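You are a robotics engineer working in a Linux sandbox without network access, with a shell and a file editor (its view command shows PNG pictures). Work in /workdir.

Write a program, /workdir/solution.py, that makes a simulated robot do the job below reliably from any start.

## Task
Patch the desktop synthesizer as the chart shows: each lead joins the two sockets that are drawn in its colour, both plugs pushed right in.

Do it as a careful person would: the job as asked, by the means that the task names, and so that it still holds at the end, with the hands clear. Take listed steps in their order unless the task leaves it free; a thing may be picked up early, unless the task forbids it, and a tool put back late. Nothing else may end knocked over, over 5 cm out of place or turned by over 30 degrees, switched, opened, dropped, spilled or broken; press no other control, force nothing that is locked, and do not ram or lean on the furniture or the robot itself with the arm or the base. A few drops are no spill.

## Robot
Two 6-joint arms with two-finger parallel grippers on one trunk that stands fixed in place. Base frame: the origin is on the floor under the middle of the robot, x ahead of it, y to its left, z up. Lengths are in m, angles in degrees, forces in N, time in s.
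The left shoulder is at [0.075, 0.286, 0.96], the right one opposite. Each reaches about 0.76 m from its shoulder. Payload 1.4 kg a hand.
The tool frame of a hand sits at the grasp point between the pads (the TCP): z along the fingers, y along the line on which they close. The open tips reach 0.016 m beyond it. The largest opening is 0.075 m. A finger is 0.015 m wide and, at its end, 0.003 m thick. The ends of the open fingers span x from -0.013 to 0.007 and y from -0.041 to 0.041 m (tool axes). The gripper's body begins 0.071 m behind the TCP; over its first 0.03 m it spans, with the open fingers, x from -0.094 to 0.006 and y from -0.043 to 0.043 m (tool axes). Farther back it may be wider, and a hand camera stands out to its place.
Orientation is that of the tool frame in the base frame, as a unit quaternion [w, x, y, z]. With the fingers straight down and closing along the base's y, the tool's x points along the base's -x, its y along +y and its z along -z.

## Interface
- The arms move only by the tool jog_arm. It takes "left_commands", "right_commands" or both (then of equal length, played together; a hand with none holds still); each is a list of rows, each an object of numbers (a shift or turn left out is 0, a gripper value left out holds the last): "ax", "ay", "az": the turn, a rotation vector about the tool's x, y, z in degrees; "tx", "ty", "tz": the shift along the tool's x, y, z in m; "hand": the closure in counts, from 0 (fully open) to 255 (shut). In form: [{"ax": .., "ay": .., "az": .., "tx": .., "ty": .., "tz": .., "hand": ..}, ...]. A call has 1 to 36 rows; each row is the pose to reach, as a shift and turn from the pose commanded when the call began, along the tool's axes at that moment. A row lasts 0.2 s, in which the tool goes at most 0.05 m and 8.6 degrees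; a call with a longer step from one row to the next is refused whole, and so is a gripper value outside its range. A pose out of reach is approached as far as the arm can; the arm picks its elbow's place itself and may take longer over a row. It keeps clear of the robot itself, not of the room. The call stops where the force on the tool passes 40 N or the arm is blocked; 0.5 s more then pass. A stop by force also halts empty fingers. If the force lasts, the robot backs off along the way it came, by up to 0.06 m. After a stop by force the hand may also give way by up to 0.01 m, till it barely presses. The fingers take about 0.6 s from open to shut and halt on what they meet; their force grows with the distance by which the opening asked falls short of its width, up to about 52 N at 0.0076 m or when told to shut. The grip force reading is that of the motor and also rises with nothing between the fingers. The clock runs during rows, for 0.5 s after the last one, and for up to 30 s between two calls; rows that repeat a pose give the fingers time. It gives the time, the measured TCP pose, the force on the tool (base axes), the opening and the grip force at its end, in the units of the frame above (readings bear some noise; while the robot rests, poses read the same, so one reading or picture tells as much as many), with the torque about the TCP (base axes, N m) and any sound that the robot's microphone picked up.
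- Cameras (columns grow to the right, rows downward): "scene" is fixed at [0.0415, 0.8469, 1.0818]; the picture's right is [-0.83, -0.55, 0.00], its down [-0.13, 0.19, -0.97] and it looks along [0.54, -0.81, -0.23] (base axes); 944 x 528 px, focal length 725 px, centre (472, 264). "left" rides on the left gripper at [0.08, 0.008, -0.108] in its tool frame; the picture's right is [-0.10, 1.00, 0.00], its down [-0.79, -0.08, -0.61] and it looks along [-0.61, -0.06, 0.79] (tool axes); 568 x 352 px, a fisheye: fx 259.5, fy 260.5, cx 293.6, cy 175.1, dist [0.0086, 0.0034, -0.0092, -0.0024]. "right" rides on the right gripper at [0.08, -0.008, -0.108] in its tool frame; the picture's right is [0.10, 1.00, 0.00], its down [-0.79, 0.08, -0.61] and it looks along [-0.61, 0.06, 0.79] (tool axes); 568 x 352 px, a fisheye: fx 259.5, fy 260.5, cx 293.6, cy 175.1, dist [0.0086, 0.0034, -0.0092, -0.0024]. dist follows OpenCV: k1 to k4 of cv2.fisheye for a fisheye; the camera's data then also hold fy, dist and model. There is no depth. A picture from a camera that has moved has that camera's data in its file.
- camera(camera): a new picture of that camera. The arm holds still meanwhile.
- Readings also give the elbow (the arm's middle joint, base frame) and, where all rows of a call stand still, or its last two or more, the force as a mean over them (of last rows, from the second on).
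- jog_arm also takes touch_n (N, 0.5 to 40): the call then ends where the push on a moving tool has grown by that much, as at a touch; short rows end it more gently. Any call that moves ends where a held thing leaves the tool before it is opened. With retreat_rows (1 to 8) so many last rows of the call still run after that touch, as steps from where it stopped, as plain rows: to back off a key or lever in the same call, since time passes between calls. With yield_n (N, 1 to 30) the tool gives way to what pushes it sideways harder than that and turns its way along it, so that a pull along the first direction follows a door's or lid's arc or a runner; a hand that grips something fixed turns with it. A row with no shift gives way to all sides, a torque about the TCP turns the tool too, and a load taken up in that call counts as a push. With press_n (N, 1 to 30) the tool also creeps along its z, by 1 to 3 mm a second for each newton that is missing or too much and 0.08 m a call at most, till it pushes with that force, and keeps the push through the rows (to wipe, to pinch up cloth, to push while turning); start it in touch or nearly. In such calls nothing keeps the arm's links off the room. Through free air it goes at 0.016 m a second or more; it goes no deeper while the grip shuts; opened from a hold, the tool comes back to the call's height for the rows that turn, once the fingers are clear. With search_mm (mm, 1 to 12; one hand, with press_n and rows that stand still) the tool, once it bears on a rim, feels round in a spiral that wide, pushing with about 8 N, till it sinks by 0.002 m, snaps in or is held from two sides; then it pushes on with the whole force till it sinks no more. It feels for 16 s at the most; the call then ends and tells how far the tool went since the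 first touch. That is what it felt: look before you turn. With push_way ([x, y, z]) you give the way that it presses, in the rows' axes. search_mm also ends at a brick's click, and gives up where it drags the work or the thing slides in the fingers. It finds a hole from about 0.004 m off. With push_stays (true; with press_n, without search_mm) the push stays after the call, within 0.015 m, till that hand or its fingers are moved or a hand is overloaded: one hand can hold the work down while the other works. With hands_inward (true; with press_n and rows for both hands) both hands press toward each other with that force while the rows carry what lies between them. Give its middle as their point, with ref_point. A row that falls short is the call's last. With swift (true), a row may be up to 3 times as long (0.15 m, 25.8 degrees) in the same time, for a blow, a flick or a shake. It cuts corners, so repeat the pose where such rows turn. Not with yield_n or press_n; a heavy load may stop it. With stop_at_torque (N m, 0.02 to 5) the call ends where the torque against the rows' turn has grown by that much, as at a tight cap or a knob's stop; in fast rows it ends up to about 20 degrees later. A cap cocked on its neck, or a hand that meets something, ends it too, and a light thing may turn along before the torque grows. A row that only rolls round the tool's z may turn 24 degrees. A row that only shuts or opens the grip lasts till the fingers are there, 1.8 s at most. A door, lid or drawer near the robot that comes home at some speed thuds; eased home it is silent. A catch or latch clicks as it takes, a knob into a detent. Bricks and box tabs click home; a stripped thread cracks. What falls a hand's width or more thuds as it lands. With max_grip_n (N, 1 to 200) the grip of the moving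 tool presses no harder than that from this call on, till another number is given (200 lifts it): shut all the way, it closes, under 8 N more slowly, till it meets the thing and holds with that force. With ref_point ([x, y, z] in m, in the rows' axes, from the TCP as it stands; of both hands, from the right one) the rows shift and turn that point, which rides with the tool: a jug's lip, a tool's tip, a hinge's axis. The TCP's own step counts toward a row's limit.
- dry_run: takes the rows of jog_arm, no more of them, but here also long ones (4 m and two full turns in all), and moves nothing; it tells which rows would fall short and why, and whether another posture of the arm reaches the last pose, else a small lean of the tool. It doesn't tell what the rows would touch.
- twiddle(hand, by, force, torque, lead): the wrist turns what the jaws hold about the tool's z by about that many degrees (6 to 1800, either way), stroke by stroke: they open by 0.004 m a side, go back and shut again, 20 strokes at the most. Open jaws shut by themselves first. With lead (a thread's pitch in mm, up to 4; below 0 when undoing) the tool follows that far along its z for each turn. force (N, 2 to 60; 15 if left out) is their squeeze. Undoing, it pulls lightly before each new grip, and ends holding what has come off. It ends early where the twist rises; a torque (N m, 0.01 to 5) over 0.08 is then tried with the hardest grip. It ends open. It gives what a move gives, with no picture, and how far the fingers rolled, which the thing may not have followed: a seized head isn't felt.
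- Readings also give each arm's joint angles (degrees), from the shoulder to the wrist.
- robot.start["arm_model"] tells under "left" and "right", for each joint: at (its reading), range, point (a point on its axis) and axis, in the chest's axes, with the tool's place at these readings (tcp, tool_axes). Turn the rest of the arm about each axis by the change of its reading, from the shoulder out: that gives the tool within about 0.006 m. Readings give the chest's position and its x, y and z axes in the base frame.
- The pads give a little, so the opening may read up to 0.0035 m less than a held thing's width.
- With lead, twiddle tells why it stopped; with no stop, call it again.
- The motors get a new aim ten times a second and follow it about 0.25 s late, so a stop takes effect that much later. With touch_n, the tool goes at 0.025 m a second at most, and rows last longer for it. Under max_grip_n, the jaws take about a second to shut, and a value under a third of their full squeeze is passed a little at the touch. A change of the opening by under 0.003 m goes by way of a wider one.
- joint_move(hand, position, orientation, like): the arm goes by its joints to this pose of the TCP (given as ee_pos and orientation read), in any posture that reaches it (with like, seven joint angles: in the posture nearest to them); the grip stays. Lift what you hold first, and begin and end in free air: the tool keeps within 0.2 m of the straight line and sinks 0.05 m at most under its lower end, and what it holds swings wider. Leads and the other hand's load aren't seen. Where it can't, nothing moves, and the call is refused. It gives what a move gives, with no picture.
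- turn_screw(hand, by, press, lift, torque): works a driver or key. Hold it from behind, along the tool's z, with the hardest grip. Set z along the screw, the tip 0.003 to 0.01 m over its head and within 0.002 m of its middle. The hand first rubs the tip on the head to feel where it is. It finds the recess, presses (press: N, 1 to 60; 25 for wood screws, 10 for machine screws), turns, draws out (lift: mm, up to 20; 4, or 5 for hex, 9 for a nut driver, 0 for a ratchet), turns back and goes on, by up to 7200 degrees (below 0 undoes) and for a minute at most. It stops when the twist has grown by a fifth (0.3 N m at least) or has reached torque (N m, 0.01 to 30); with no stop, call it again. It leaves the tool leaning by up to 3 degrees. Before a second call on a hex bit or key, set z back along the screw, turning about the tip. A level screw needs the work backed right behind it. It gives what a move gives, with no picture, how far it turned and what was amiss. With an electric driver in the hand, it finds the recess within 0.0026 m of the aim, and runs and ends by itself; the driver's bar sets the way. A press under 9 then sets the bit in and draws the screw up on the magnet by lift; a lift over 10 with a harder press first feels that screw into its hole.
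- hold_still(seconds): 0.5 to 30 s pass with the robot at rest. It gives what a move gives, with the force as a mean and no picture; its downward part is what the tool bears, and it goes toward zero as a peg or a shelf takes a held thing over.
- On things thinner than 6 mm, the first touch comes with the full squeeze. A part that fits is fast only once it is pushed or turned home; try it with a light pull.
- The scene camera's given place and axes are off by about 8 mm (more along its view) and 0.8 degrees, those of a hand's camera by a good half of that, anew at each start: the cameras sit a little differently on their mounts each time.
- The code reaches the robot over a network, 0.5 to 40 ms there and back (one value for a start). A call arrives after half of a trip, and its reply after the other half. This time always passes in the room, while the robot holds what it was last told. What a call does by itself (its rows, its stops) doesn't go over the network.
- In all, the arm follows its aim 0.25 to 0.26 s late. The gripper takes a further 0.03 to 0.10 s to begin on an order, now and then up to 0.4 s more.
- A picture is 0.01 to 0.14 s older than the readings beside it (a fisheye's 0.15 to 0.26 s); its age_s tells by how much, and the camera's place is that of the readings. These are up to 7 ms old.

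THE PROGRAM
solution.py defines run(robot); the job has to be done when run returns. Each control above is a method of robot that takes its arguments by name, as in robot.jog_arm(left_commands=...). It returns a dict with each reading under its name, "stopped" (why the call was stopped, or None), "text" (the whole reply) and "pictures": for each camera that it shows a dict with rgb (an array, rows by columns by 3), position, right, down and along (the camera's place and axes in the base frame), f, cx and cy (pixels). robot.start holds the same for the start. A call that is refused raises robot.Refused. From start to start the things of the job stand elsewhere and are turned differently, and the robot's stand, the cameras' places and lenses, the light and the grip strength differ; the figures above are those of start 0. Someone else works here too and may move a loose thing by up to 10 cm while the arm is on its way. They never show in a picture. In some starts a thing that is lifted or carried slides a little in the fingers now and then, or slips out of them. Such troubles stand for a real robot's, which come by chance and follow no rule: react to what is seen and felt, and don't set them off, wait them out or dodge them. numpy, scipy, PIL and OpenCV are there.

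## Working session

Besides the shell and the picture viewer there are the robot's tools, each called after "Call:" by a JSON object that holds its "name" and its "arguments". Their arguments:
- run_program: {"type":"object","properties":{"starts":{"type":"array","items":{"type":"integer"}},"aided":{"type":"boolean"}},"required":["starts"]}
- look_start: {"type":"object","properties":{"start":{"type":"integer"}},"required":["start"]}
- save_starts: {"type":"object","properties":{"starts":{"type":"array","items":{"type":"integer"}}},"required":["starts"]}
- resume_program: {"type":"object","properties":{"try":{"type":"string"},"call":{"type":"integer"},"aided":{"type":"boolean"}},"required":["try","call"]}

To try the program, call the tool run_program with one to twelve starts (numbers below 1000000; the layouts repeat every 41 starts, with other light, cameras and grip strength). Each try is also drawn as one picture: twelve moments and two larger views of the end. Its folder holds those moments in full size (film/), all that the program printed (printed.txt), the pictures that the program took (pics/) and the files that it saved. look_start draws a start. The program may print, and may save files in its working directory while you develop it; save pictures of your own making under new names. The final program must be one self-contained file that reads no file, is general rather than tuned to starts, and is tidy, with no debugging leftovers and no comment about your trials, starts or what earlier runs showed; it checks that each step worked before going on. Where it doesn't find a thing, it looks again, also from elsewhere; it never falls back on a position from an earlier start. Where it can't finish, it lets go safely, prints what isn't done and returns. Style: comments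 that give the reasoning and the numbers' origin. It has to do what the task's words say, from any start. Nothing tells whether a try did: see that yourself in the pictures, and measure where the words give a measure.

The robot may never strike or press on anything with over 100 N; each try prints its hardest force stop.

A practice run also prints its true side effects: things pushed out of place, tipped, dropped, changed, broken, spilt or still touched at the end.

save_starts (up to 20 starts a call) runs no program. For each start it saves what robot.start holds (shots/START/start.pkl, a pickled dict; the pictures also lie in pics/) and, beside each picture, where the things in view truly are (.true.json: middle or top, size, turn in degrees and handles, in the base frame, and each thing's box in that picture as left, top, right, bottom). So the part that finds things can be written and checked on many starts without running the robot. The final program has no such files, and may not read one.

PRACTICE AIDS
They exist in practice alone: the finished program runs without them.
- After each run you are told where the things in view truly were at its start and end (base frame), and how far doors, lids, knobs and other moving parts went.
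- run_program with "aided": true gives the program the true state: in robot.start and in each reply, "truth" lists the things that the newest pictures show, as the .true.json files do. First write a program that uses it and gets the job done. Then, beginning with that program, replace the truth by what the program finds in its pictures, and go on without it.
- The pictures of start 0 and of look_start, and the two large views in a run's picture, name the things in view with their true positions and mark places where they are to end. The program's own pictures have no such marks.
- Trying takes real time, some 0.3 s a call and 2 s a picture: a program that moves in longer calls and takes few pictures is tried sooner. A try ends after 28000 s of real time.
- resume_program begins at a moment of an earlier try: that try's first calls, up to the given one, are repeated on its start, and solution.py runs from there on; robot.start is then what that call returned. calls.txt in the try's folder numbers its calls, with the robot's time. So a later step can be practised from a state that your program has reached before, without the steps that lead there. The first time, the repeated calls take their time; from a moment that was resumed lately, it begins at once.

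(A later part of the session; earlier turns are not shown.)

```bash
cd /workdir && ls && wc -l src/* dev/* 2>/dev/null | tail -40 && cat src/a_geo.py src/b_panel.py
```

```text
dev
pics
runs
shots
solution.py
src
start0
tmp
  136 src/a_geo.py
  131 src/b_panel.py
  236 src/c_arm.py
  262 src/d_sight.py
  372 src/e_job.py
    5 dev/build.sh
   10 dev/cal1.py
   18 dev/cal2.py
   27 dev/cal3.py
   43 dev/full.py
   27 dev/harness.py
   11 dev/id1.py
   13 dev/lay.py
   59 dev/lib0.py
   10 dev/mkstate.sh
   25 dev/panel1.py
    5 dev/q.py
   15 dev/sh.py
    5 dev/state.py
   13 dev/t_chart.py
   14 dev/t_chart2.py
   27 dev/t_col.py
   17 dev/t_lay.py
   13 dev/t_panel.py
   17 dev/t_plug.py
   37 dev/tips.py
   23 dev/u.py
   74 dev/vis0.py
   39 dev/x1.py
   23 dev/x2.py
   26 dev/x3.py
   26 dev/x4.py
   13 dev/x5.py
   27 dev/x6.py
   15 dev/xs.py
 1814 total
import itertools

import cv2
import numpy as np

# ---------------------------------------------------------------- geometry

UP = np.array([0.0, 0.0, 1.0])
DEG = np.pi / 180


def unit(v):
    return v / (np.linalg.norm(v, axis=-1, keepdims=True) + 1e-12)


def turn(w):
    """Rotation matrix of a rotation vector (rad)."""
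    return cv2.Rodrigues(np.asarray(w, float))[0]


def turn_of(R):
    """Rotation vector (rad) of a rotation matrix."""
    v = np.array([R[2, 1] - R[1, 2], R[0, 2] - R[2, 0], R[1, 0] - R[0, 1]]) / 2
    s, c = np.linalg.norm(v), (np.trace(R) - 1) / 2
    if s < 1e-6 and c < 0:
        return cv2.Rodrigues(R)[0].ravel()
    return v * (np.arctan2(s, c) / s if s > 1e-12 else 1)


def frame(columns):
    """The rotation nearest to three rounded axes."""
    u, _, v = np.linalg.svd(np.array(columns, float).T)
    return u @ v


def quat_frame(q):
    q = unit(np.array(q, float))
    return turn(unit(q[1:]) * 2 * np.arctan2(np.linalg.norm(q[1:]), q[0]))


def heading(a):
    return np.array([np.cos(a), np.sin(a), 0.0])


def azimuth(v):
    return np.arctan2(v[1], v[0])


def wrap(a):
    return (a + np.pi) % (2 * np.pi) - np.pi


def flat(v):
    return v * np.array([1.0, 1.0, 0.0])


def hand_frame(side, lean=0.0):
    """Fingers down, the camera toward azimuth `side`. With lean > 0 the fingers point away
    from the camera's side, which lowers the camera."""
    x = heading(side)
    return np.array([x, np.cross(-UP, x), -UP]).T @ turn([0, -lean, 0])


def sample(image, uv, fill=np.nan):
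    """Image values at sub-pixel places (..., 2); `fill` outside the picture."""
    places = np.clip(uv, -99, 9999).astype(np.float32).reshape(-1, uv.shape[-2], 2)
    parts = [cv2.remap(image, places[i:i + 30000], None, cv2.INTER_LINEAR, borderValue=(fill,) * 4)
             for i in range(0, len(places), 30000)]
    return np.concatenate(parts).reshape(uv.shape[:-1] + image.shape[2:])


def peaks(rows):
    """Sub-sample place of each row's maximum, and its value."""
    rows = np.nan_to_num(rows, nan=-9.0)
    i, r = np.clip(rows.argmax(1), 1, rows.shape[1] - 2), np.arange(len(rows))
    a, b, c = rows[r, i - 1], rows[r, i], rows[r, i + 1]
    return i + np.clip(0.5 * (a - c) / np.minimum(a - 2 * b + c, -1e-6), -1, 1), b


def robust_fit(residuals, x, prior_info, scales):
    """Gauss-Newton with a prior at x = 0; residuals beyond the (shrinking) scale lose their
    weight. Returns x and its information matrix."""
    for scale in scales:
        r = residuals(x)
        J = np.stack([(residuals(x + 1e-5 * e) - r) / 1e-5 for e in np.eye(len(x))], 1)
        w = 1 / (scale * (1 + (r / scale) ** 2)) ** 2
        info = J.T @ (J * w[:, None]) + prior_info
        x = x - np.linalg.solve(info, J.T @ (w * r) + prior_info @ x)
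    return x, info


class View:
    """A picture with its lens and its camera's pose (axes R as columns, place C)."""

    def __init__(self, picture):
        self.rgb = np.asarray(picture["rgb"])
        self.f = np.array([picture["f"], picture.get("fy", picture["f"])])
        self.c = np.array([picture["cx"], picture["cy"]])
        self.dist = picture["dist"] if picture.get("model") == "fisheye" else None
        self.R = frame([picture["right"], picture["down"], picture["along"]])
        self.C = np.array(picture["position"], float)
        # The offset of 12 keeps the grain of black parts from looking like contrast.
        self.grey = cv2.cvtColor(self.rgb, cv2.COLOR_RGB2GRAY).astype(np.float32) + 12
        self.log = np.log(self.grey)

    def _bend(self, angle):
        k, t = self.dist, np.minimum(angle * angle, 1.8)
        return 1 + t * (k[0] + t * (k[1] + t * (k[2] + t * k[3])))

    def pixel(self, points, R=None, C=None):
        X = (points - (self.C if C is None else C)) @ (self.R if R is None else R)
        if self.dist is None:
            return self.c + self.f * X[..., :2] / np.maximum(X[..., 2:], 1e-3)
        r = np.hypot(X[..., 0], X[..., 1]) + 1e-12
        angle = np.arctan2(r, X[..., 2])
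        return self.c + self.f * X[..., :2] * (angle * self._bend(angle) / r)[..., None]

    def ray(self, uv):
        m = (np.asarray(uv, float) - self.c) / self.f
        if self.dist is None:
            return unit(np.concatenate([m, np.ones_like(m[..., :1])], -1)) @ self.R.T
        angle = bent = np.linalg.norm(m, axis=-1, keepdims=True)
        for _ in range(4):
            angle = bent / self._bend(angle)
        return np.concatenate([unit(m) * np.sin(angle), np.cos(angle)], -1) @ self.R.T

    def on_level(self, uv, z):
        d = self.ray(uv)
        return self.C + d * ((z - self.C[2]) / np.minimum(d[..., 2:], -1e-3))


def ground_grid(centre, reach, cell):
    """Points of a level square round `centre`; columns run along x, rows along y."""
    steps = np.arange(-round(reach / cell), round(reach / cell) + 1) * cell
    x, y = np.meshgrid(steps, steps)
    return centre + np.stack([x, y, 0 * x], -1)


# ---------------------------------------------------------------- the synthesizer's panel
# Panel frame: origin in the middle of its face, x to the player's right, y to the back.
# The figures are the instrument's own, measured on rectified pictures of it.

CASE = np.array([0.168, 0.085])      # half length and half depth, wooden cheeks included
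CASE_HEIGHT = 0.040
FACE_X = 0.159                       # where the cream face meets the cheeks
BAND_X, BAND_Y = 0.1532, (-0.0178, 0.0347)    # the dark stripe behind the outputs
SOCKETS = np.array([[(i - 3.5) * 0.037, y, 0.0005] for y in (0.007, -0.049) for i in range(8)])


def panel_edges():
    """Points on the panel's printed edges, each with its normal toward the bright side."""
    lines = [((-0.145, BAND_Y[0]), (0.145, BAND_Y[0]), (0, -1), 30),
             ((-0.145, BAND_Y[1]), (0.145, BAND_Y[1]), (0, 1), 30),
             ((-0.150, -CASE[1]), (0.150, -CASE[1]), (0, 1), 20)]
    for s in (-1, 1):
        lines += [((s * BAND_X, -0.012), (s * BAND_X, 0.030), (s, 0), 6),
                  ((s * FACE_X, -0.078), (s * FACE_X, 0.075), (-s, 0), 12)]
    points = np.vstack([np.linspace((*a, 0), (*b, 0), n) for a, b, _, n in lines])
    normals = np.vstack([np.tile((*normal, 0.0), (n, 1)) for _, _, normal, n in lines])
    return points, normals


EDGE_POINTS, EDGE_NORMALS = panel_edges()


class Panel:
    """Where the synthesizer stands."""

    def __init__(self, centre, yaw):
        self.centre, self.yaw, self.R = np.array(centre, float), yaw, turn(UP * yaw)
        self.table = self.centre[2] - CASE_HEIGHT

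    def world(self, local):
        return self.centre + np.asarray(local) @ self.R.T

    def local(self, world):
        return (world - self.centre) @ self.R

    def gap(self, world):
        """Level distance of points from the case; negative above it."""
        d = np.abs(self.local(world)[..., :2]) - CASE
        return np.linalg.norm(np.maximum(d, 0), axis=-1) + np.minimum(d.max(-1), 0)


def search_panel(view, near, reach, yaws):
    """Coarse search: the view, laid flat at the panel's height, is correlated with the
    pattern of cream face, dark stripe and dark surround. Returns (score, Panel)."""
    cell, size = 0.004, 0.2
    grid = ground_grid(near, reach + size, cell)
    seen = sample(cv2.GaussianBlur(view.log, (0, 0), 1.2), view.pixel(grid))
    seen = np.where(np.isnan(seen), np.nanmedian(view.log), seen).astype(np.float32)
    best = (-1.0, None)
    for yaw in yaws:
        x, y, _ = np.moveaxis(ground_grid(np.zeros(3), size, cell) @ turn(UP * yaw), -1, 0)
        face = (abs(x) < FACE_X) & (abs(y) < CASE[1])
        band = (abs(x) < BAND_X) & (y > BAND_Y[0]) & (y < BAND_Y[1])
        knobs = (x > -0.065) & (x < 0.14) & (y > 0.055)
        used = (abs(x) < CASE[0] + 0.002) & (y < CASE[1]) & (y > -CASE[1] - 0.008) & ~knobs
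        score = cv2.matchTemplate(seen, (face & ~band).astype(np.float32), cv2.TM_CCOEFF_NORMED,
                                  mask=used.astype(np.float32))
        score = np.nan_to_num(score, nan=-1, posinf=-1, neginf=-1)
        score[score > 1] = -1
        r, c = np.unravel_index(score.argmax(), score.shape)
        if score[r, c] > best[0]:
            half = round(size / cell)
            best = (float(score[r, c]), Panel(grid[r + half, c + half], yaw))
    return best


def find_edges(view, pixel, reach):
    """The strongest dark-to-bright step within `reach` px of each expected edge point."""
    at = pixel(EDGE_POINTS)
    along = unit(pixel(EDGE_POINTS + np.cross(EDGE_NORMALS, UP) * 1e-3) - at)
    normal = along[:, ::-1] * [1, -1]
    normal *= np.sign(((pixel(EDGE_POINTS + EDGE_NORMALS * 1e-3) - at) * normal).sum(1))[:, None]
    steps = np.arange(-reach - 3, reach + 3.1, 0.5)
    strips = (at[:, None, None] + normal[:, None, None] * steps[:, None]
              + along[:, None, None] * np.arange(-2, 3)[:, None, None])
    profile = sample(view.grey, strips).mean(1)
    steps = steps[3:-3]
    place, _ = peaks((profile[:, 6:] - profile[:, :-6]) * (1 - 0.3 * (steps / (reach + 3)) ** 2))
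    ratio = (profile[:, 6:] / profile[:, :-6])[np.arange(len(at)), np.round(place).astype(int)]
    found = np.flatnonzero(np.nan_to_num(ratio) > 1.35)
    return found, (at + normal * (steps[0] + place / 2)[:, None])[found], normal[found]


def find_holes(view, pixel, reach):
    """Open sockets: a 4 mm spot that is darker than its nut nearly all the way round."""
    ring = np.array([heading(a) for a in np.arange(12) * np.pi / 6])
    steps = np.arange(-reach, reach + 0.1, 0.5)
    shifts = np.stack(np.meshgrid(steps, steps), -1)[:, :, None]
    found, places = [], []
    for k, hole in enumerate(SOCKETS):
        inner = sample(view.log, shifts + pixel(hole + np.vstack([ring[::2] * 0.0012, 0 * UP]))).mean(-1)
        outer = sample(view.log, shifts + pixel(hole + ring * 0.0035))
        score = np.nan_to_num(outer.mean(-1) - inner)
        at = np.unravel_index(score.argmax(), score.shape)
        inside = 0 < min(at) and max(at) < len(steps) - 1
        if inside and score[at] > 0.15 and np.sort(outer[at])[1] - inner[at] > 0.08:
            found.append(k)
            place = peaks(np.array([score[at[0]], score[:, at[1]]]))[0]
            places.append(pixel(hole) + place / 2 - reach)
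    return np.array(found, int), np.reshape(places, (-1, 2))


def track_panel(view, panel, prior_cov, reaches):
    """Fits the camera's pose to the panel's edges and holes. Returns the correction (turn
    about the camera, shift; world axes), its information, and the numbers of edge points
    and of holes that agree with it."""
    def projection(x):
        R, C = turn(x[:3]) @ view.R, view.C + x[3:]
        return lambda local: view.pixel(panel.world(local), R, C)

    def residuals(x):
        pixel = projection(x)
        return np.r_[((pixel(EDGE_POINTS[edges]) - edge_at) * normals).sum(1),
                     (pixel(SOCKETS[holes]) - hole_at).ravel()]

    x, prior_info = np.zeros(6), np.linalg.inv(prior_cov)
    holes, hole_at = np.zeros(0, int), np.zeros((0, 2))
    for reach in reaches:
        edges, edge_at, normals = find_edges(view, projection(x), reach)
        if reach <= 5:
            holes, hole_at = find_holes(view, projection(x), reach)
        x, info = robust_fit(residuals, x, prior_info, [max(0.6, reach / k) for k in (1.5, 2.5, 4, 6)])
    fits = np.abs(residuals(x)) < 0.8
    return x, info, int(fits[:len(edges)].sum()), int(fits[len(edges):].reshape(-1, 2).all(1).sum())
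```

```bash
cd /workdir && cat src/c_arm.py src/d_sight.py
```

```text
# ---------------------------------------------------------------- an arm

OPEN = 0.075
FINGER_CORNER = np.array([[0.0065, -0.039, 0.015], [0.0065, 0.039, 0.015]])   # open tips, as seen
# A joint trails its command by about this much (friction over stiffness), shoulder to wrist.
PLAY = np.array([0.33, 0.58, 0.45, 0.36, 0.42, 0.42]) * DEG
# Calibration state: steady joint offsets, backlash, camera mount (turn, shift), base shift.
OFFSETS, BACKLASH, MOUNT_TURN, MOUNT_SHIFT, BASE = (slice(*s) for s in
                                                    ((0, 6), (6, 12), (12, 15), (15, 18), (18, 21)))
BACKLASH_SIGMA = 0.25 * DEG


class Trouble(Exception):
    """A step did not work out; the caller looks again and tries anew."""


class Arm:
    """One arm with its hand camera.

    The readings come from the motors and are off by degrees, so every picture that shows the
    panel updates a Kalman filter of the joints' offsets and the camera's mount. All poses
    that this class takes and gives are true ones, in the frame in which the panel was found."""

    def __init__(self, robot, name):
        self.robot, self.name = robot, name
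        start = robot.start
        model = start["arm_model"][name]
        chest, axes = np.array(start["chest position"]), frame(start["chest axes"])
        self.moving = [i for i, (low, high) in enumerate(model["range"]) if high > low]
        self.q0 = np.array(model["at"])[self.moving] * DEG
        self.limits = np.array(model["range"])[self.moving] * DEG
        self.points = np.array(model["point"])[self.moving] @ axes.T + chest
        self.axes = unit(np.array(model["axis"])[self.moving] @ axes.T)
        self.p0, self.R0 = axes @ model["tcp"] + chest, axes @ frame(model["tool_axes"])
        self.x = np.zeros(21)
        self.cov = np.diag(np.r_[[2 * DEG] * 6, [BACKLASH_SIGMA] * 6, [0.5 * DEG] * 3,
                                 [0.004] * 3, [0.012] * 3] ** 2)
        self.q, self.white = self.q0, None
        self.take(start)
        self.aim = self.q.copy()          # the joint angles last commanded
        camera = View(start["pictures"][name])
        p, R = self.forward(self.q)[:2]
        self.mount = R.T @ camera.R, R.T @ (camera.C - p)

    # -- kinematics

    def forward(self, q):
        """TCP place and frame at joint angles q, with the joints' axes and points."""
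        R, t, axes, points = np.eye(3), np.zeros(3), [], []
        for axis, point, angle in zip(self.axes, self.points, q - self.q0):
            axes.append(R @ axis)
            points.append(R @ point + t)
            R = R @ turn(axis * angle)
            t = points[-1] - R @ point
        return R @ self.p0 + t, R @ self.R0, np.array(axes), np.array(points)

    def inverse(self, p, R, q):
        for _ in range(30):
            p1, R1, axes, points = self.forward(q)
            error = np.r_[p - p1, turn_of(R @ R1.T)]
            if np.abs(error).max() < 1e-5:
                return q
            J = np.vstack([np.cross(axes, p1 - points).T, axes.T])
            step = np.linalg.solve(J.T @ J + 1e-6 * np.eye(6), J.T @ error)
            q = q + step * min(1, 0.5 / np.abs(step).max())
        return None

    def pose(self, q=None):
        p, R = self.forward((self.q if q is None else q) + self.x[OFFSETS] + self.x[BACKLASH])[:2]
        return p + self.x[BASE], R

    def joints_for(self, p, R, margin=3 * DEG, near=None):
        """The readings at which the hand truly has this pose, or None if out of reach."""
        if near is None:      # an elbow-up posture that faces the place
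            swing = azimuth(p - self.points[0])
            roll = wrap(azimuth(R[:, 0] - R[:, 2] * R[2, 0]) - swing - np.pi)
            near = np.array([swing * self.axes[0, 2], 0.7, 1.4, 0.9, np.pi / 2,
                             np.clip(roll * np.sign(self.axes[5, 2]), -2, 2)])
        offset = self.x[OFFSETS] + self.x[BACKLASH]
        q = self.inverse(p - self.x[BASE], R, near + offset)
        if q is None:
            return None
        q = q - offset
        # Under 20 degrees the elbow is so straight that small moves swing it widely.
        inside = (q > self.limits[:, 0] + margin).all() and (q < self.limits[:, 1] - margin).all()
        return q if inside and q[2] > 20 * DEG else None

    # -- readings and calibration

    def take(self, reply):
        name = self.name
        angles = np.array(reply[name + "_joint angles"])[self.moving] * DEG
        q = self.inverse(np.array(reply[name + "_ee_pos"]), quat_frame(reply[name + "_orientation"]), angles)
        q = angles if q is None else q
        # What is known of a joint's backlash fades as the joint travels.
        keep = np.ones(21)
        keep[BACKLASH] = np.exp(-np.abs(q - self.q) / (4 * DEG))
        self.x, self.cov = self.x * keep, self.cov * np.outer(keep, keep)
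        self.cov += np.diag((1 - keep ** 2) * BACKLASH_SIGMA ** 2)
        self.q, self.opening = q, reply[name + "_opening"]
        self.force = np.array(reply[name + "_force"])

    def place_camera(self, view):
        """Sets the view's pose from the calibration; returns its Jacobian in the state."""
        p, R, axes, points = self.forward(self.q + self.x[OFFSETS] + self.x[BACKLASH])
        C = p + R @ (self.mount[1] + self.x[MOUNT_SHIFT])
        view.R, view.C = R @ turn(self.x[MOUNT_TURN]) @ self.mount[0], C + self.x[BASE]
        view.hand = p + self.x[BASE], R
        H = np.zeros((6, 21))
        H[:, OFFSETS] = H[:, BACKLASH] = np.vstack([axes.T, np.cross(axes, C - points).T])
        H[:3, MOUNT_TURN], H[3:, MOUNT_SHIFT], H[3:, BASE] = R, R, np.eye(3)
        return H

    def register(self, view, panel, reaches=(9, 4, 2.5), guess=None):
        """Calibrates on the panel if the view shows enough of it."""
        H = self.place_camera(view)
        cov = H @ self.cov @ H.T
        first = np.zeros(6)
        if guess is not None:     # begin where the coarse search saw the panel
            first = np.r_[UP * wrap(panel.yaw - guess.yaw), panel.world(guess.local(view.C)) - view.C]
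            view.R, view.C = turn(first[:3]) @ view.R, view.C + first[3:]
        x, info, view.edges, view.holes = track_panel(view, panel, cov, reaches)
        points = panel.world(EDGE_POINTS)
        inside = (np.abs(view.pixel(points) - view.c) < [250, 165]).all(1)
        view.expected = int((inside & ~hidden_by_hand(view, points, self.opening)).sum())
        agrees = view.edges >= max(18, 0.45 * view.expected)
        if agrees:
            gain = self.cov @ H.T @ np.linalg.inv(cov)
            self.x = self.x + gain @ (x + first)
            self.cov = self.cov - gain @ (cov - np.linalg.inv(info)) @ gain.T
        self.place_camera(view)
        return agrees

    def picture(self):
        view = View(self.robot.camera(camera=self.name)["pictures"][self.name])
        view.white = self.white
        self.place_camera(view)
        return view

    def register_fingers(self, views):
        """Calibrates the mount on the open fingertips. They stay dark in every view while the
        background changes, so the brightest of the views shows them cleanly."""
        view, bright = views[0], np.max([v.grey for v in views], 0)

        def expected(x):
            R, C = turn(x[MOUNT_TURN]) @ self.mount[0], self.mount[1] + x[MOUNT_SHIFT]
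            return view.pixel(FINGER_CORNER, R, C).ravel()

        seen = [finger_corner(bright, uv) for uv in expected(self.x).reshape(2, 2)]
        if any(s is None for s in seen):
            return False
        H = np.stack([(expected(self.x + 1e-5 * e) - expected(self.x)) / 1e-5 for e in np.eye(21)], 1)
        error, spread = np.ravel(seen) - expected(self.x), H @ self.cov @ H.T + 0.5 ** 2 * np.eye(4)
        if error @ np.linalg.solve(spread, error) > 40:
            return False
        gain = self.cov @ H.T @ np.linalg.inv(spread)
        self.x, self.cov = self.x + gain @ error, self.cov - gain @ H @ self.cov
        return True

    # -- motion

    def play(self, path, opening=None, **options):
        """Commands a list of joint readings as rows; long steps are split to fit a row."""
        rows, last = [], self.aim
        for q in path:
            (p0, R0), (p1, R1) = self.forward(last)[:2], self.forward(q)[:2]
            n = int(max(np.linalg.norm(p1 - p0) / 0.036, np.linalg.norm(turn_of(R0.T @ R1)) / (6.5 * DEG),
                        np.abs(q - last).max() / (8 * DEG))) + 1
            rows += list(np.linspace(last, q, n + 1)[1:])
            last = q
        for first in range(0, len(rows), 36):
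            p0, R0 = self.forward(self.aim)[:2]
            commands = []
            for q in rows[first:first + 36]:
                p, R = self.forward(q)[:2]
                values = np.r_[(p - p0) @ R0, turn_of(R0.T @ R) / DEG].tolist()
                commands.append(dict(zip(("tx", "ty", "tz", "ax", "ay", "az"), values)))
                if opening is not None:
                    commands[-1]["hand"] = int(round(255 * (1 - opening / OPEN)))
            reply = self.robot.jog_arm(**{self.name + "_commands": commands}, **options)
            self.take(reply)
            self.aim = q
            if "press_n" in options:      # such a call leaves the command at the measured pose
                self.aim = self.q.copy()
            elif reply["stopped"] or "out of reach" in reply["text"]:
                self.aim = self.q.copy()
                raise Trouble("the %s arm was stopped: %s" % (self.name, reply["stopped"] or "out of reach"))
        return reply

    def line(self, q, p, R, step):
        """Joint readings along the straight way from q to a pose. The hand turns as it would
        if the joints went evenly, which keeps the wrist within its range."""
        goal = self.joints_for(p, R, 1.2 * DEG)
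        if goal is None:
            raise Trouble("the %s arm cannot reach %s" % (self.name, np.round(p, 3)))
        p0 = self.pose(q)[0]
        n = int(max(np.linalg.norm(p - p0) / step, np.abs(goal - q).max() / (7 * DEG))) + 1
        path = []
        for a in np.arange(1, n + 1) / n:
            even = q + a * (goal - q)
            straight = self.joints_for(p0 + a * (p - p0), self.pose(even)[1], 1.2 * DEG, even)
            path.append(even if straight is None else straight)
        return path

    def move(self, *poses, opening=None, step=0.03, free=True):
        """Straight through the poses (place, frame), `step` metres a row. Each joint's command
        leads it by its play, so that it comes to rest at the goal."""
        path = [self.q]
        for p, R in poses:
            path += self.line(path[-1], p, R, step)
        rows = [q + PLAY * np.clip((q - before) / (0.15 * DEG), -1, 1) for before, q in zip(path, path[1:])]
        reply = self.play(rows + rows[-1:] * (2 if len(rows) > 2 else 1), opening)
        if free:      # in free air the command cannot lie much farther off than the play
            self.aim = self.q + np.clip(self.aim - self.q, -1.5 * PLAY, 1.5 * PLAY)
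        return reply

    def grip(self, opening, force=200):
        self.play([self.aim] * 2, opening, max_grip_n=force)


def finger_corner(grey, uv):
    """The top end of a dark finger within some 20 px of uv, or None."""
    zoom, x0, y0 = 6, int(uv[0]) - 24, int(uv[1]) - 22
    patch = cv2.resize(grey[y0:y0 + 48, x0:x0 + 48], None, fx=zoom, fy=zoom, interpolation=cv2.INTER_CUBIC)
    dark, bright = np.percentile(patch, 4), np.percentile(patch[:30 * zoom], 35)
    _, labels, stats, _ = cv2.connectedComponentsWithStats((patch < (dark + bright) / 2).astype(np.uint8))
    top, height = stats[:, cv2.CC_STAT_TOP], stats[:, cv2.CC_STAT_HEIGHT]
    fingers = 1 + np.flatnonzero(((top + height == len(patch)) & (top > 0) & (height > 6 * zoom))[1:])
    if bright < 1.6 * dark or len(fingers) != 1:
        return None
    columns = np.flatnonzero(labels[top[fingers[0]] + 3 * zoom] == fingers[0])
    if not 3 * zoom < len(columns) < 11 * zoom:
        return None
    return np.array([x0 + (columns.mean() + 0.5) / zoom - 0.5, y0 + top[fingers[0]] / zoom - 0.5])


# ---------------------------------------------------------------- colours, the chart, plugs

# Hues of the five plastics once the grey table is taken as white. They scatter by about 4
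# degrees; wood and the orange things on the table lie near 22, between red and yellow.
HUES = {"red": 2, "yellow": 48, "green": 129, "blue": 224, "purple": 265}


def table_white(views, panel):
    """The camera's colour for grey: that of the table just before and beside the case."""
    grid = panel.world(ground_grid(-UP * CASE_HEIGHT, 0.24, 0.005)).reshape(-1, 3)
    grid = grid[(np.abs(panel.gap(grid) - 0.04) < 0.02) & (panel.local(grid)[:, 1] < 0)]
    seen = np.vstack([sample(v.rgb.astype(np.float32), v.pixel(grid), 0) for v in views])
    seen = seen[seen.sum(1) > 0.6 * np.percentile(seen.sum(1), 90)]
    return np.median(seen, 0)


def chroma(view, colour):
    """Each pixel's colourfulness as a complex number; this plastic's hue lies along the real axis."""
    rgb = cv2.GaussianBlur(view.rgb.astype(np.float32), (0, 0), 0.6) / view.white.astype(np.float32)
    r, g, b = np.moveaxis(rgb, -1, 0)
    return ((r - (g + b) / 2) + 0.866j * (g - b)) / (rgb.max(-1) + 0.1) * np.exp(-1j * HUES[colour] * DEG)


def coverage(view, colour):
    """For each pixel, how surely (0 to 1) it shows this plastic. The plastics' saturation is
    0.35 to 0.65, that of the cream panel under 0.15."""
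    c = chroma(view, colour)
    near_hue = np.clip((17 * DEG + 0.015 / (np.abs(c) + 0.01) - np.abs(np.angle(c))) / (8 * DEG), 0, 1)
    return (np.clip((c.real - 0.12) / 0.24, 0, 1) * near_hue).astype(np.float32)


def thick_places(cover, least):
    """Coloured spots at least `least` px in radius that stand free: (places, radii), widest first."""
    depth = cv2.distanceTransform((cover > 0.45).astype(np.uint8), cv2.DIST_L2, 5)
    depth = cv2.GaussianBlur(depth, (0, 0), 0.8)
    rows, columns = np.nonzero((depth >= least) & (depth >= cv2.dilate(depth, np.ones((9, 9)))))
    places, radii = np.stack([columns, rows], 1).astype(float), depth[rows, columns]
    free = [np.mean(around(cover, at, 2 * r + 3)) < 0.4 for at, r in zip(places, radii)]
    order = [i for i in np.argsort(-radii) if free[i]][:60]
    return places[order], radii[order]


def around(image, at, radius):
    angles = np.arange(24) * np.pi / 12
    return sample(image, at + radius * np.stack([np.cos(angles), np.sin(angles)], 1), 0)


def chart_link(view, colour, near):
    """A colour's two discs on the chart: one on the dark stripe, one lower down on the light
    paper, and a line between them, within 0.35 m of `near`. Returns their pixels, or None."""
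    tint = chroma(view, colour).real.astype(np.float32)
    places, radii = thick_places(coverage(view, colour), 1.8)
    close = np.linalg.norm(np.cross(view.ray(places), near - view.C), axis=1) < 0.35
    places, radii = places[close], radii[close]
    rings = [np.median(around(view.grey, at, 2 * r + 3)) for at, r in zip(places, radii)]
    ground = np.array(rings) / view.white.mean()      # the paper is about as light as the table
    rise = view.ray(places)[:, 2]
    best = (0, None)
    for i, j in itertools.permutations(range(len(places)), 2):
        size, length = min(radii[i], radii[j]), np.linalg.norm(places[i] - places[j])
        if (ground[j] > max(0.7, 1.5 * ground[i]) and rise[i] > rise[j] and 4 < length / size < 35
                and max(radii[i], radii[j]) < 1.7 * size):
            way = np.linspace(places[i], places[j], 30)
            across = unit(places[j] - places[i])[::-1] * [1, -1]
            line = np.max([sample(tint, way + k * across, 0) for k in (-1, 0, 1)], 0)
            aside = np.max([sample(tint, way + k * (size + 4) * across, 0) for k in (-1, 1)], 0)
            stands_out = np.mean(line - aside > 0.06)
            if stands_out > 0.7 and size * stands_out > best[0]:
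                best = (size * stands_out, places[[i, j]])
    return best[1]


def read_chart(view, panel):
    """Which sockets each colour joins: {colour: (output, input)}, or None if not legible.

    The discs lie on the chart's grid of two rows by eight. Every way of numbering them is
    tried; the right one fits a square-angled grid whose dark stripe ends beside the outer
    columns."""
    links = [chart_link(view, colour, panel.world([0, 0.25, 0.08])) for colour in HUES]
    if any(link is None for link in links):
        return None
    pixels = np.array(links).transpose(1, 0, 2)
    rays = view.ray(pixels)
    ahead = unit(rays.sum((0, 1)))
    right = unit(np.cross(ahead, UP))
    axes = np.array([right, np.cross(ahead, right), ahead])
    seen = rays @ axes.T
    seen = seen[..., :2] / seen[..., 2:]
    rank = np.argsort(np.argsort(seen[..., 0]))
    # The stripe ends 0.62 columns beyond the outer sockets: points on both sides of both ends.
    ends = np.array([[[(3.5 + s * (4.12 + d), row, 1) for row in np.linspace(-0.3, 0.3, 7)]
                      for d in (-0.17, 0.13)] for s in (-1, 1)])
    best = (0.3, None)
    for outputs, inputs in itertools.product(itertools.combinations(range(8), 5), repeat=2):
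        columns = np.array([np.array(outputs)[rank[0]], np.array(inputs)[rank[1]]])
        grid = np.stack([columns, np.repeat([[0], [1]], 5, 1), np.ones((2, 5))], -1).reshape(-1, 3)
        H = cv2.findHomography(grid[:, :2], seen.reshape(-1, 2))[0]
        if H is None:
            continue
        H = axes.T @ H
        miss = np.abs(view.pixel(view.C + grid @ H.T) - pixels.reshape(-1, 2)).max()
        if miss < 3 and abs(unit(H[:, 0]) @ unit(H[:, 1])) < 0.3:
            tone = np.median(sample(view.log, view.pixel(view.C + ends @ H.T)), -1)
            step = np.nansum(tone[:, 1] - tone[:, 0])
            if step > best[0]:
                best = (step, columns)
    if best[1] is None:
        return None
    return {colour: (int(back), 8 + int(front)) for colour, (back, front) in zip(HUES, best[1].T)}


# A plug along its axis, from the middle of its 52 mm: the pin's tip, the front of the 11 mm
# body, and the end of the 10 mm taper from which the cable leaves.
TIP, FRONT, TAIL, RADIUS = 0.026, 0.012, -0.026, 0.0055


def plug_pattern():
    """Test points just inside and outside a plug's outline: (along the axis, across it, toward
    the front rim's far side; in m) and their weights, + where it is coloured, - where not."""
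    rows = []
    for s in (-1, 1):
        for along in range(-14, 11, 4):
            rows += [(along, 4.2 * s, 0, 1), (along, 6.9 * s, 0, -1)]
        rows += [(10.5, 3 * s, 4.4, 3), (13.5, 3 * s, 4.4, -3), (18, 3 * s, 4.4, -1.5), (23, 2 * s, 0, -1),
                 (5, 1.5 * s, 0, 1), (-8, 1.5 * s, 0, 1), (-20, 2.6 * s, 0, 1), (-21, 5.6 * s, 0, -1),
                 (-26, 4.4 * s, 0, -1), (-27, 0.3 * s, 0, 1.5), (-32, 4.8 * s, 0, -1)]
    rows = np.array(rows, float)
    return rows[:, :3] * 1e-3, rows[:, 3] / rows[rows[:, 3] > 0, 3].sum()


PLUG_POINTS, PLUG_WEIGHTS = plug_pattern()


def plug_match(view, cover, centres, axes):
    """How well plugs at these poses fit the coloured area: 1 for a perfect fit."""
    sight = unit(centres - view.C)
    across = unit(np.cross(axes, sight))
    rim = np.cross(across, axes) * -np.sign((axes * sight).sum(-1, keepdims=True))
    points = centres[:, None] + PLUG_POINTS @ np.stack([axes, across, rim], 1)
    return sample(cover, view.pixel(points), 0) @ PLUG_WEIGHTS


def climb(score, x, steps, rounds=7):
    """Pattern search for the maximum of a function that scores many rows of parameters at once."""
    offsets = np.array(list(itertools.product((-1, 0, 1), repeat=len(x))))
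    for _ in range(rounds):
        for _ in range(4):
            values = score(x + offsets * steps)
            x = x + offsets[values.argmax()] * steps
            if values.max() <= values[len(values) // 2]:
                break
        steps = np.multiply(steps, 0.6)
    return x, float(values.max())


class Plug:
    """A plug that lies somewhere: its middle, the way its pin points, and how well it matched."""

    def __init__(self, centre, axis, score):
        self.centre, self.axis, self.score = centre, axis, score


def find_plugs(view, panel, colour, standing=()):
    """The plugs of a colour that lie on the table or on the panel, best first. `standing`
    names sockets in which a plug of this colour stands, to be passed over."""
    cover = coverage(view, colour)
    for k in standing:
        foot, top = view.pixel(panel.world(SOCKETS[k] + [0 * UP, UP * 0.04]))
        width = 0.02 * view.f[0] / np.linalg.norm(panel.world(SOCKETS[k]) - view.C)
        cv2.line(cover, tuple(foot.astype(int)), tuple(top.astype(int)), 0, int(width) + 1)
    found = []
    for uv, radius in zip(*thick_places(cover, 1.6)):
        level = panel.centre[2] if panel.gap(view.on_level(uv, panel.centre[2] + RADIUS)) < 0 else panel.table
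        at = view.on_level(uv, level + RADIUS)
        distance = np.linalg.norm(at - view.C)
        if (distance > 0.6 or not 0.0028 < radius * distance / view.f[0] < 0.008
                or any(np.linalg.norm(at - plug.centre) < 0.022 for plug in found)):
            continue
        sight = view.ray(uv) / -view.ray(uv)[2]

        def poses(x):
            # The cable may hold a plug's rear up; the plug then rests on its pin's tip.
            ahead, dip = x[:, 2], np.abs(x[:, 3])
            axes = np.stack([np.cos(ahead) * np.cos(dip), np.sin(ahead) * np.cos(dip), -np.sin(dip)], 1)
            rise = np.maximum(FRONT * np.sin(dip), TIP * np.sin(dip) - 0.004)
            return at + x[:, :2] @ np.eye(3)[:2] - rise[:, None] * sight, axes

        def score(x):
            return plug_match(view, cover, *poses(x)) - 0.15 * np.abs(x[:, 3])

        tries = np.array([(*(heading(a)[:2] * s), a, 0) for a in np.arange(36) * 10 * DEG
                          for s in np.arange(-0.008, 0.0121, 0.002)])
        x, value = climb(score, tries[score(tries).argmax()], [0.001, 0.001, 4 * DEG, 8 * DEG])
        if value > 0.53:
            centres, axes = poses(x[None])
            found.append(Plug(centres[0], axes[0], value))
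    return sorted(found, key=lambda plug: -plug.score)


def find_held_plug(view, colour, guess, spread):
    """The plug between the fingers: ((x, y, z) of its middle in the tool frame and its angle
    from the tool's z toward x, score). The camera looks along the gap between the pads, so
    depth and angle show only weakly; they keep near the guess."""
    cover, (p, R) = coverage(view, colour), view.hand

    def score(x):
        axes = np.stack([np.sin(x[:, 3]), 0 * x[:, 3], np.cos(x[:, 3])], 1)
        match = plug_match(view, cover, p + x[:, :3] @ R.T, axes @ R.T)
        return match - 0.01 * (((x - guess) / spread) ** 2).sum(1)

    along = np.array([np.sin(guess[3]), 0, np.cos(guess[3]), 0])
    tries = np.array([guess + s * along + [0, y, 0, 0] for s in np.arange(-0.015, 0.0151, 0.001)
                      for y in (-0.002, -0.001, 0, 0.001, 0.002)])
    return climb(score, tries[score(tries).argmax()], [0.001, 0.0005, 0.001, 2 * DEG])


def hidden_by_hand(view, points, opening):
    """Which points the gripper covers in its own camera's picture. The fingers' faces toward
    the camera lie at x = 0.007 and widen by about 0.6 mm for each mm from the tip."""
    p, R = view.hand
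    eye, far = (view.C - p) @ R, (points - p) @ R
    share = (eye[0] - 0.007) / np.maximum(eye[0] - far[..., 0], 1e-6)
    _, y, z = np.moveaxis(eye + share[..., None] * (far - eye), -1, 0)
    finger = (z < 0.02) & (np.abs(y) > opening / 2 - 0.004) & (np.abs(y) < opening / 2 + 0.02 - 0.7 * z)
    return (share < 1) & (finger | (z < -0.04))


class TableMap:
    """What the hand cameras last saw on the table's level: bare table, a lead, or something else."""
    CELL, BARE, OTHER = 0.005, len(HUES), len(HUES) + 1

    def __init__(self, panel):
        self.points = ground_grid(np.array([0.45, 0.15, panel.table]), 0.6, self.CELL)
        self.label = np.full(self.points.shape[:2], self.OTHER)

    def update(self, view, panel, opening):
        uv, way = view.pixel(self.points), view.C - self.points
        inside = (np.abs(uv - view.c) < [235, 170]).all(-1) & (unit(way)[..., 2] > 0.45)
        behind_case = panel.gap(self.points + way * CASE_HEIGHT / way[..., 2:]) < 0.008
        seen = inside & ~behind_case & ~hidden_by_hand(view, self.points, opening)
        rgb = cv2.GaussianBlur(view.rgb.astype(np.float32), (0, 0), 1.5) / view.white.astype(np.float32)
        rgb = sample(rgb, uv, 0)
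        # The floor is brown, and darker than the table even where that lies in the arm's shadow.
        bare = (rgb.mean(-1) > 0.45) & (np.ptp(rgb, axis=-1) < 0.17 * rgb.max(-1))
        label = np.where(bare, self.BARE, self.OTHER)
        for i, colour in enumerate(HUES):
            lead = cv2.dilate((coverage(view, colour) > 0.4).astype(np.float32), np.ones((7, 7)))
            label[sample(lead, uv, 0) > 0] = i
        self.label[seen] = label[seen]

    def room(self, panel, colour):
        """A function: how far points lie from the table's edge, the case and all other leads."""
        free = (self.label == self.BARE) | (self.label == list(HUES).index(colour))
        taken = cv2.morphologyEx((self.label == self.OTHER).astype(np.uint8), cv2.MORPH_OPEN, np.ones((3, 3)))
        free |= (self.label == self.OTHER) & (taken == 0)       # specks of shadow or glare
        local = panel.local(self.points)
        chart = (local[..., 1] > CASE[1]) & (np.abs(local[..., 0]) < 0.26)
        free &= (panel.gap(self.points) > 0) & ~chart
        distance = cv2.distanceTransform(free.astype(np.uint8), cv2.DIST_L2, 5) * self.CELL
        return lambda points: sample(distance, (points - self.points[0, 0])[..., :2] / self.CELL, 0)
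```

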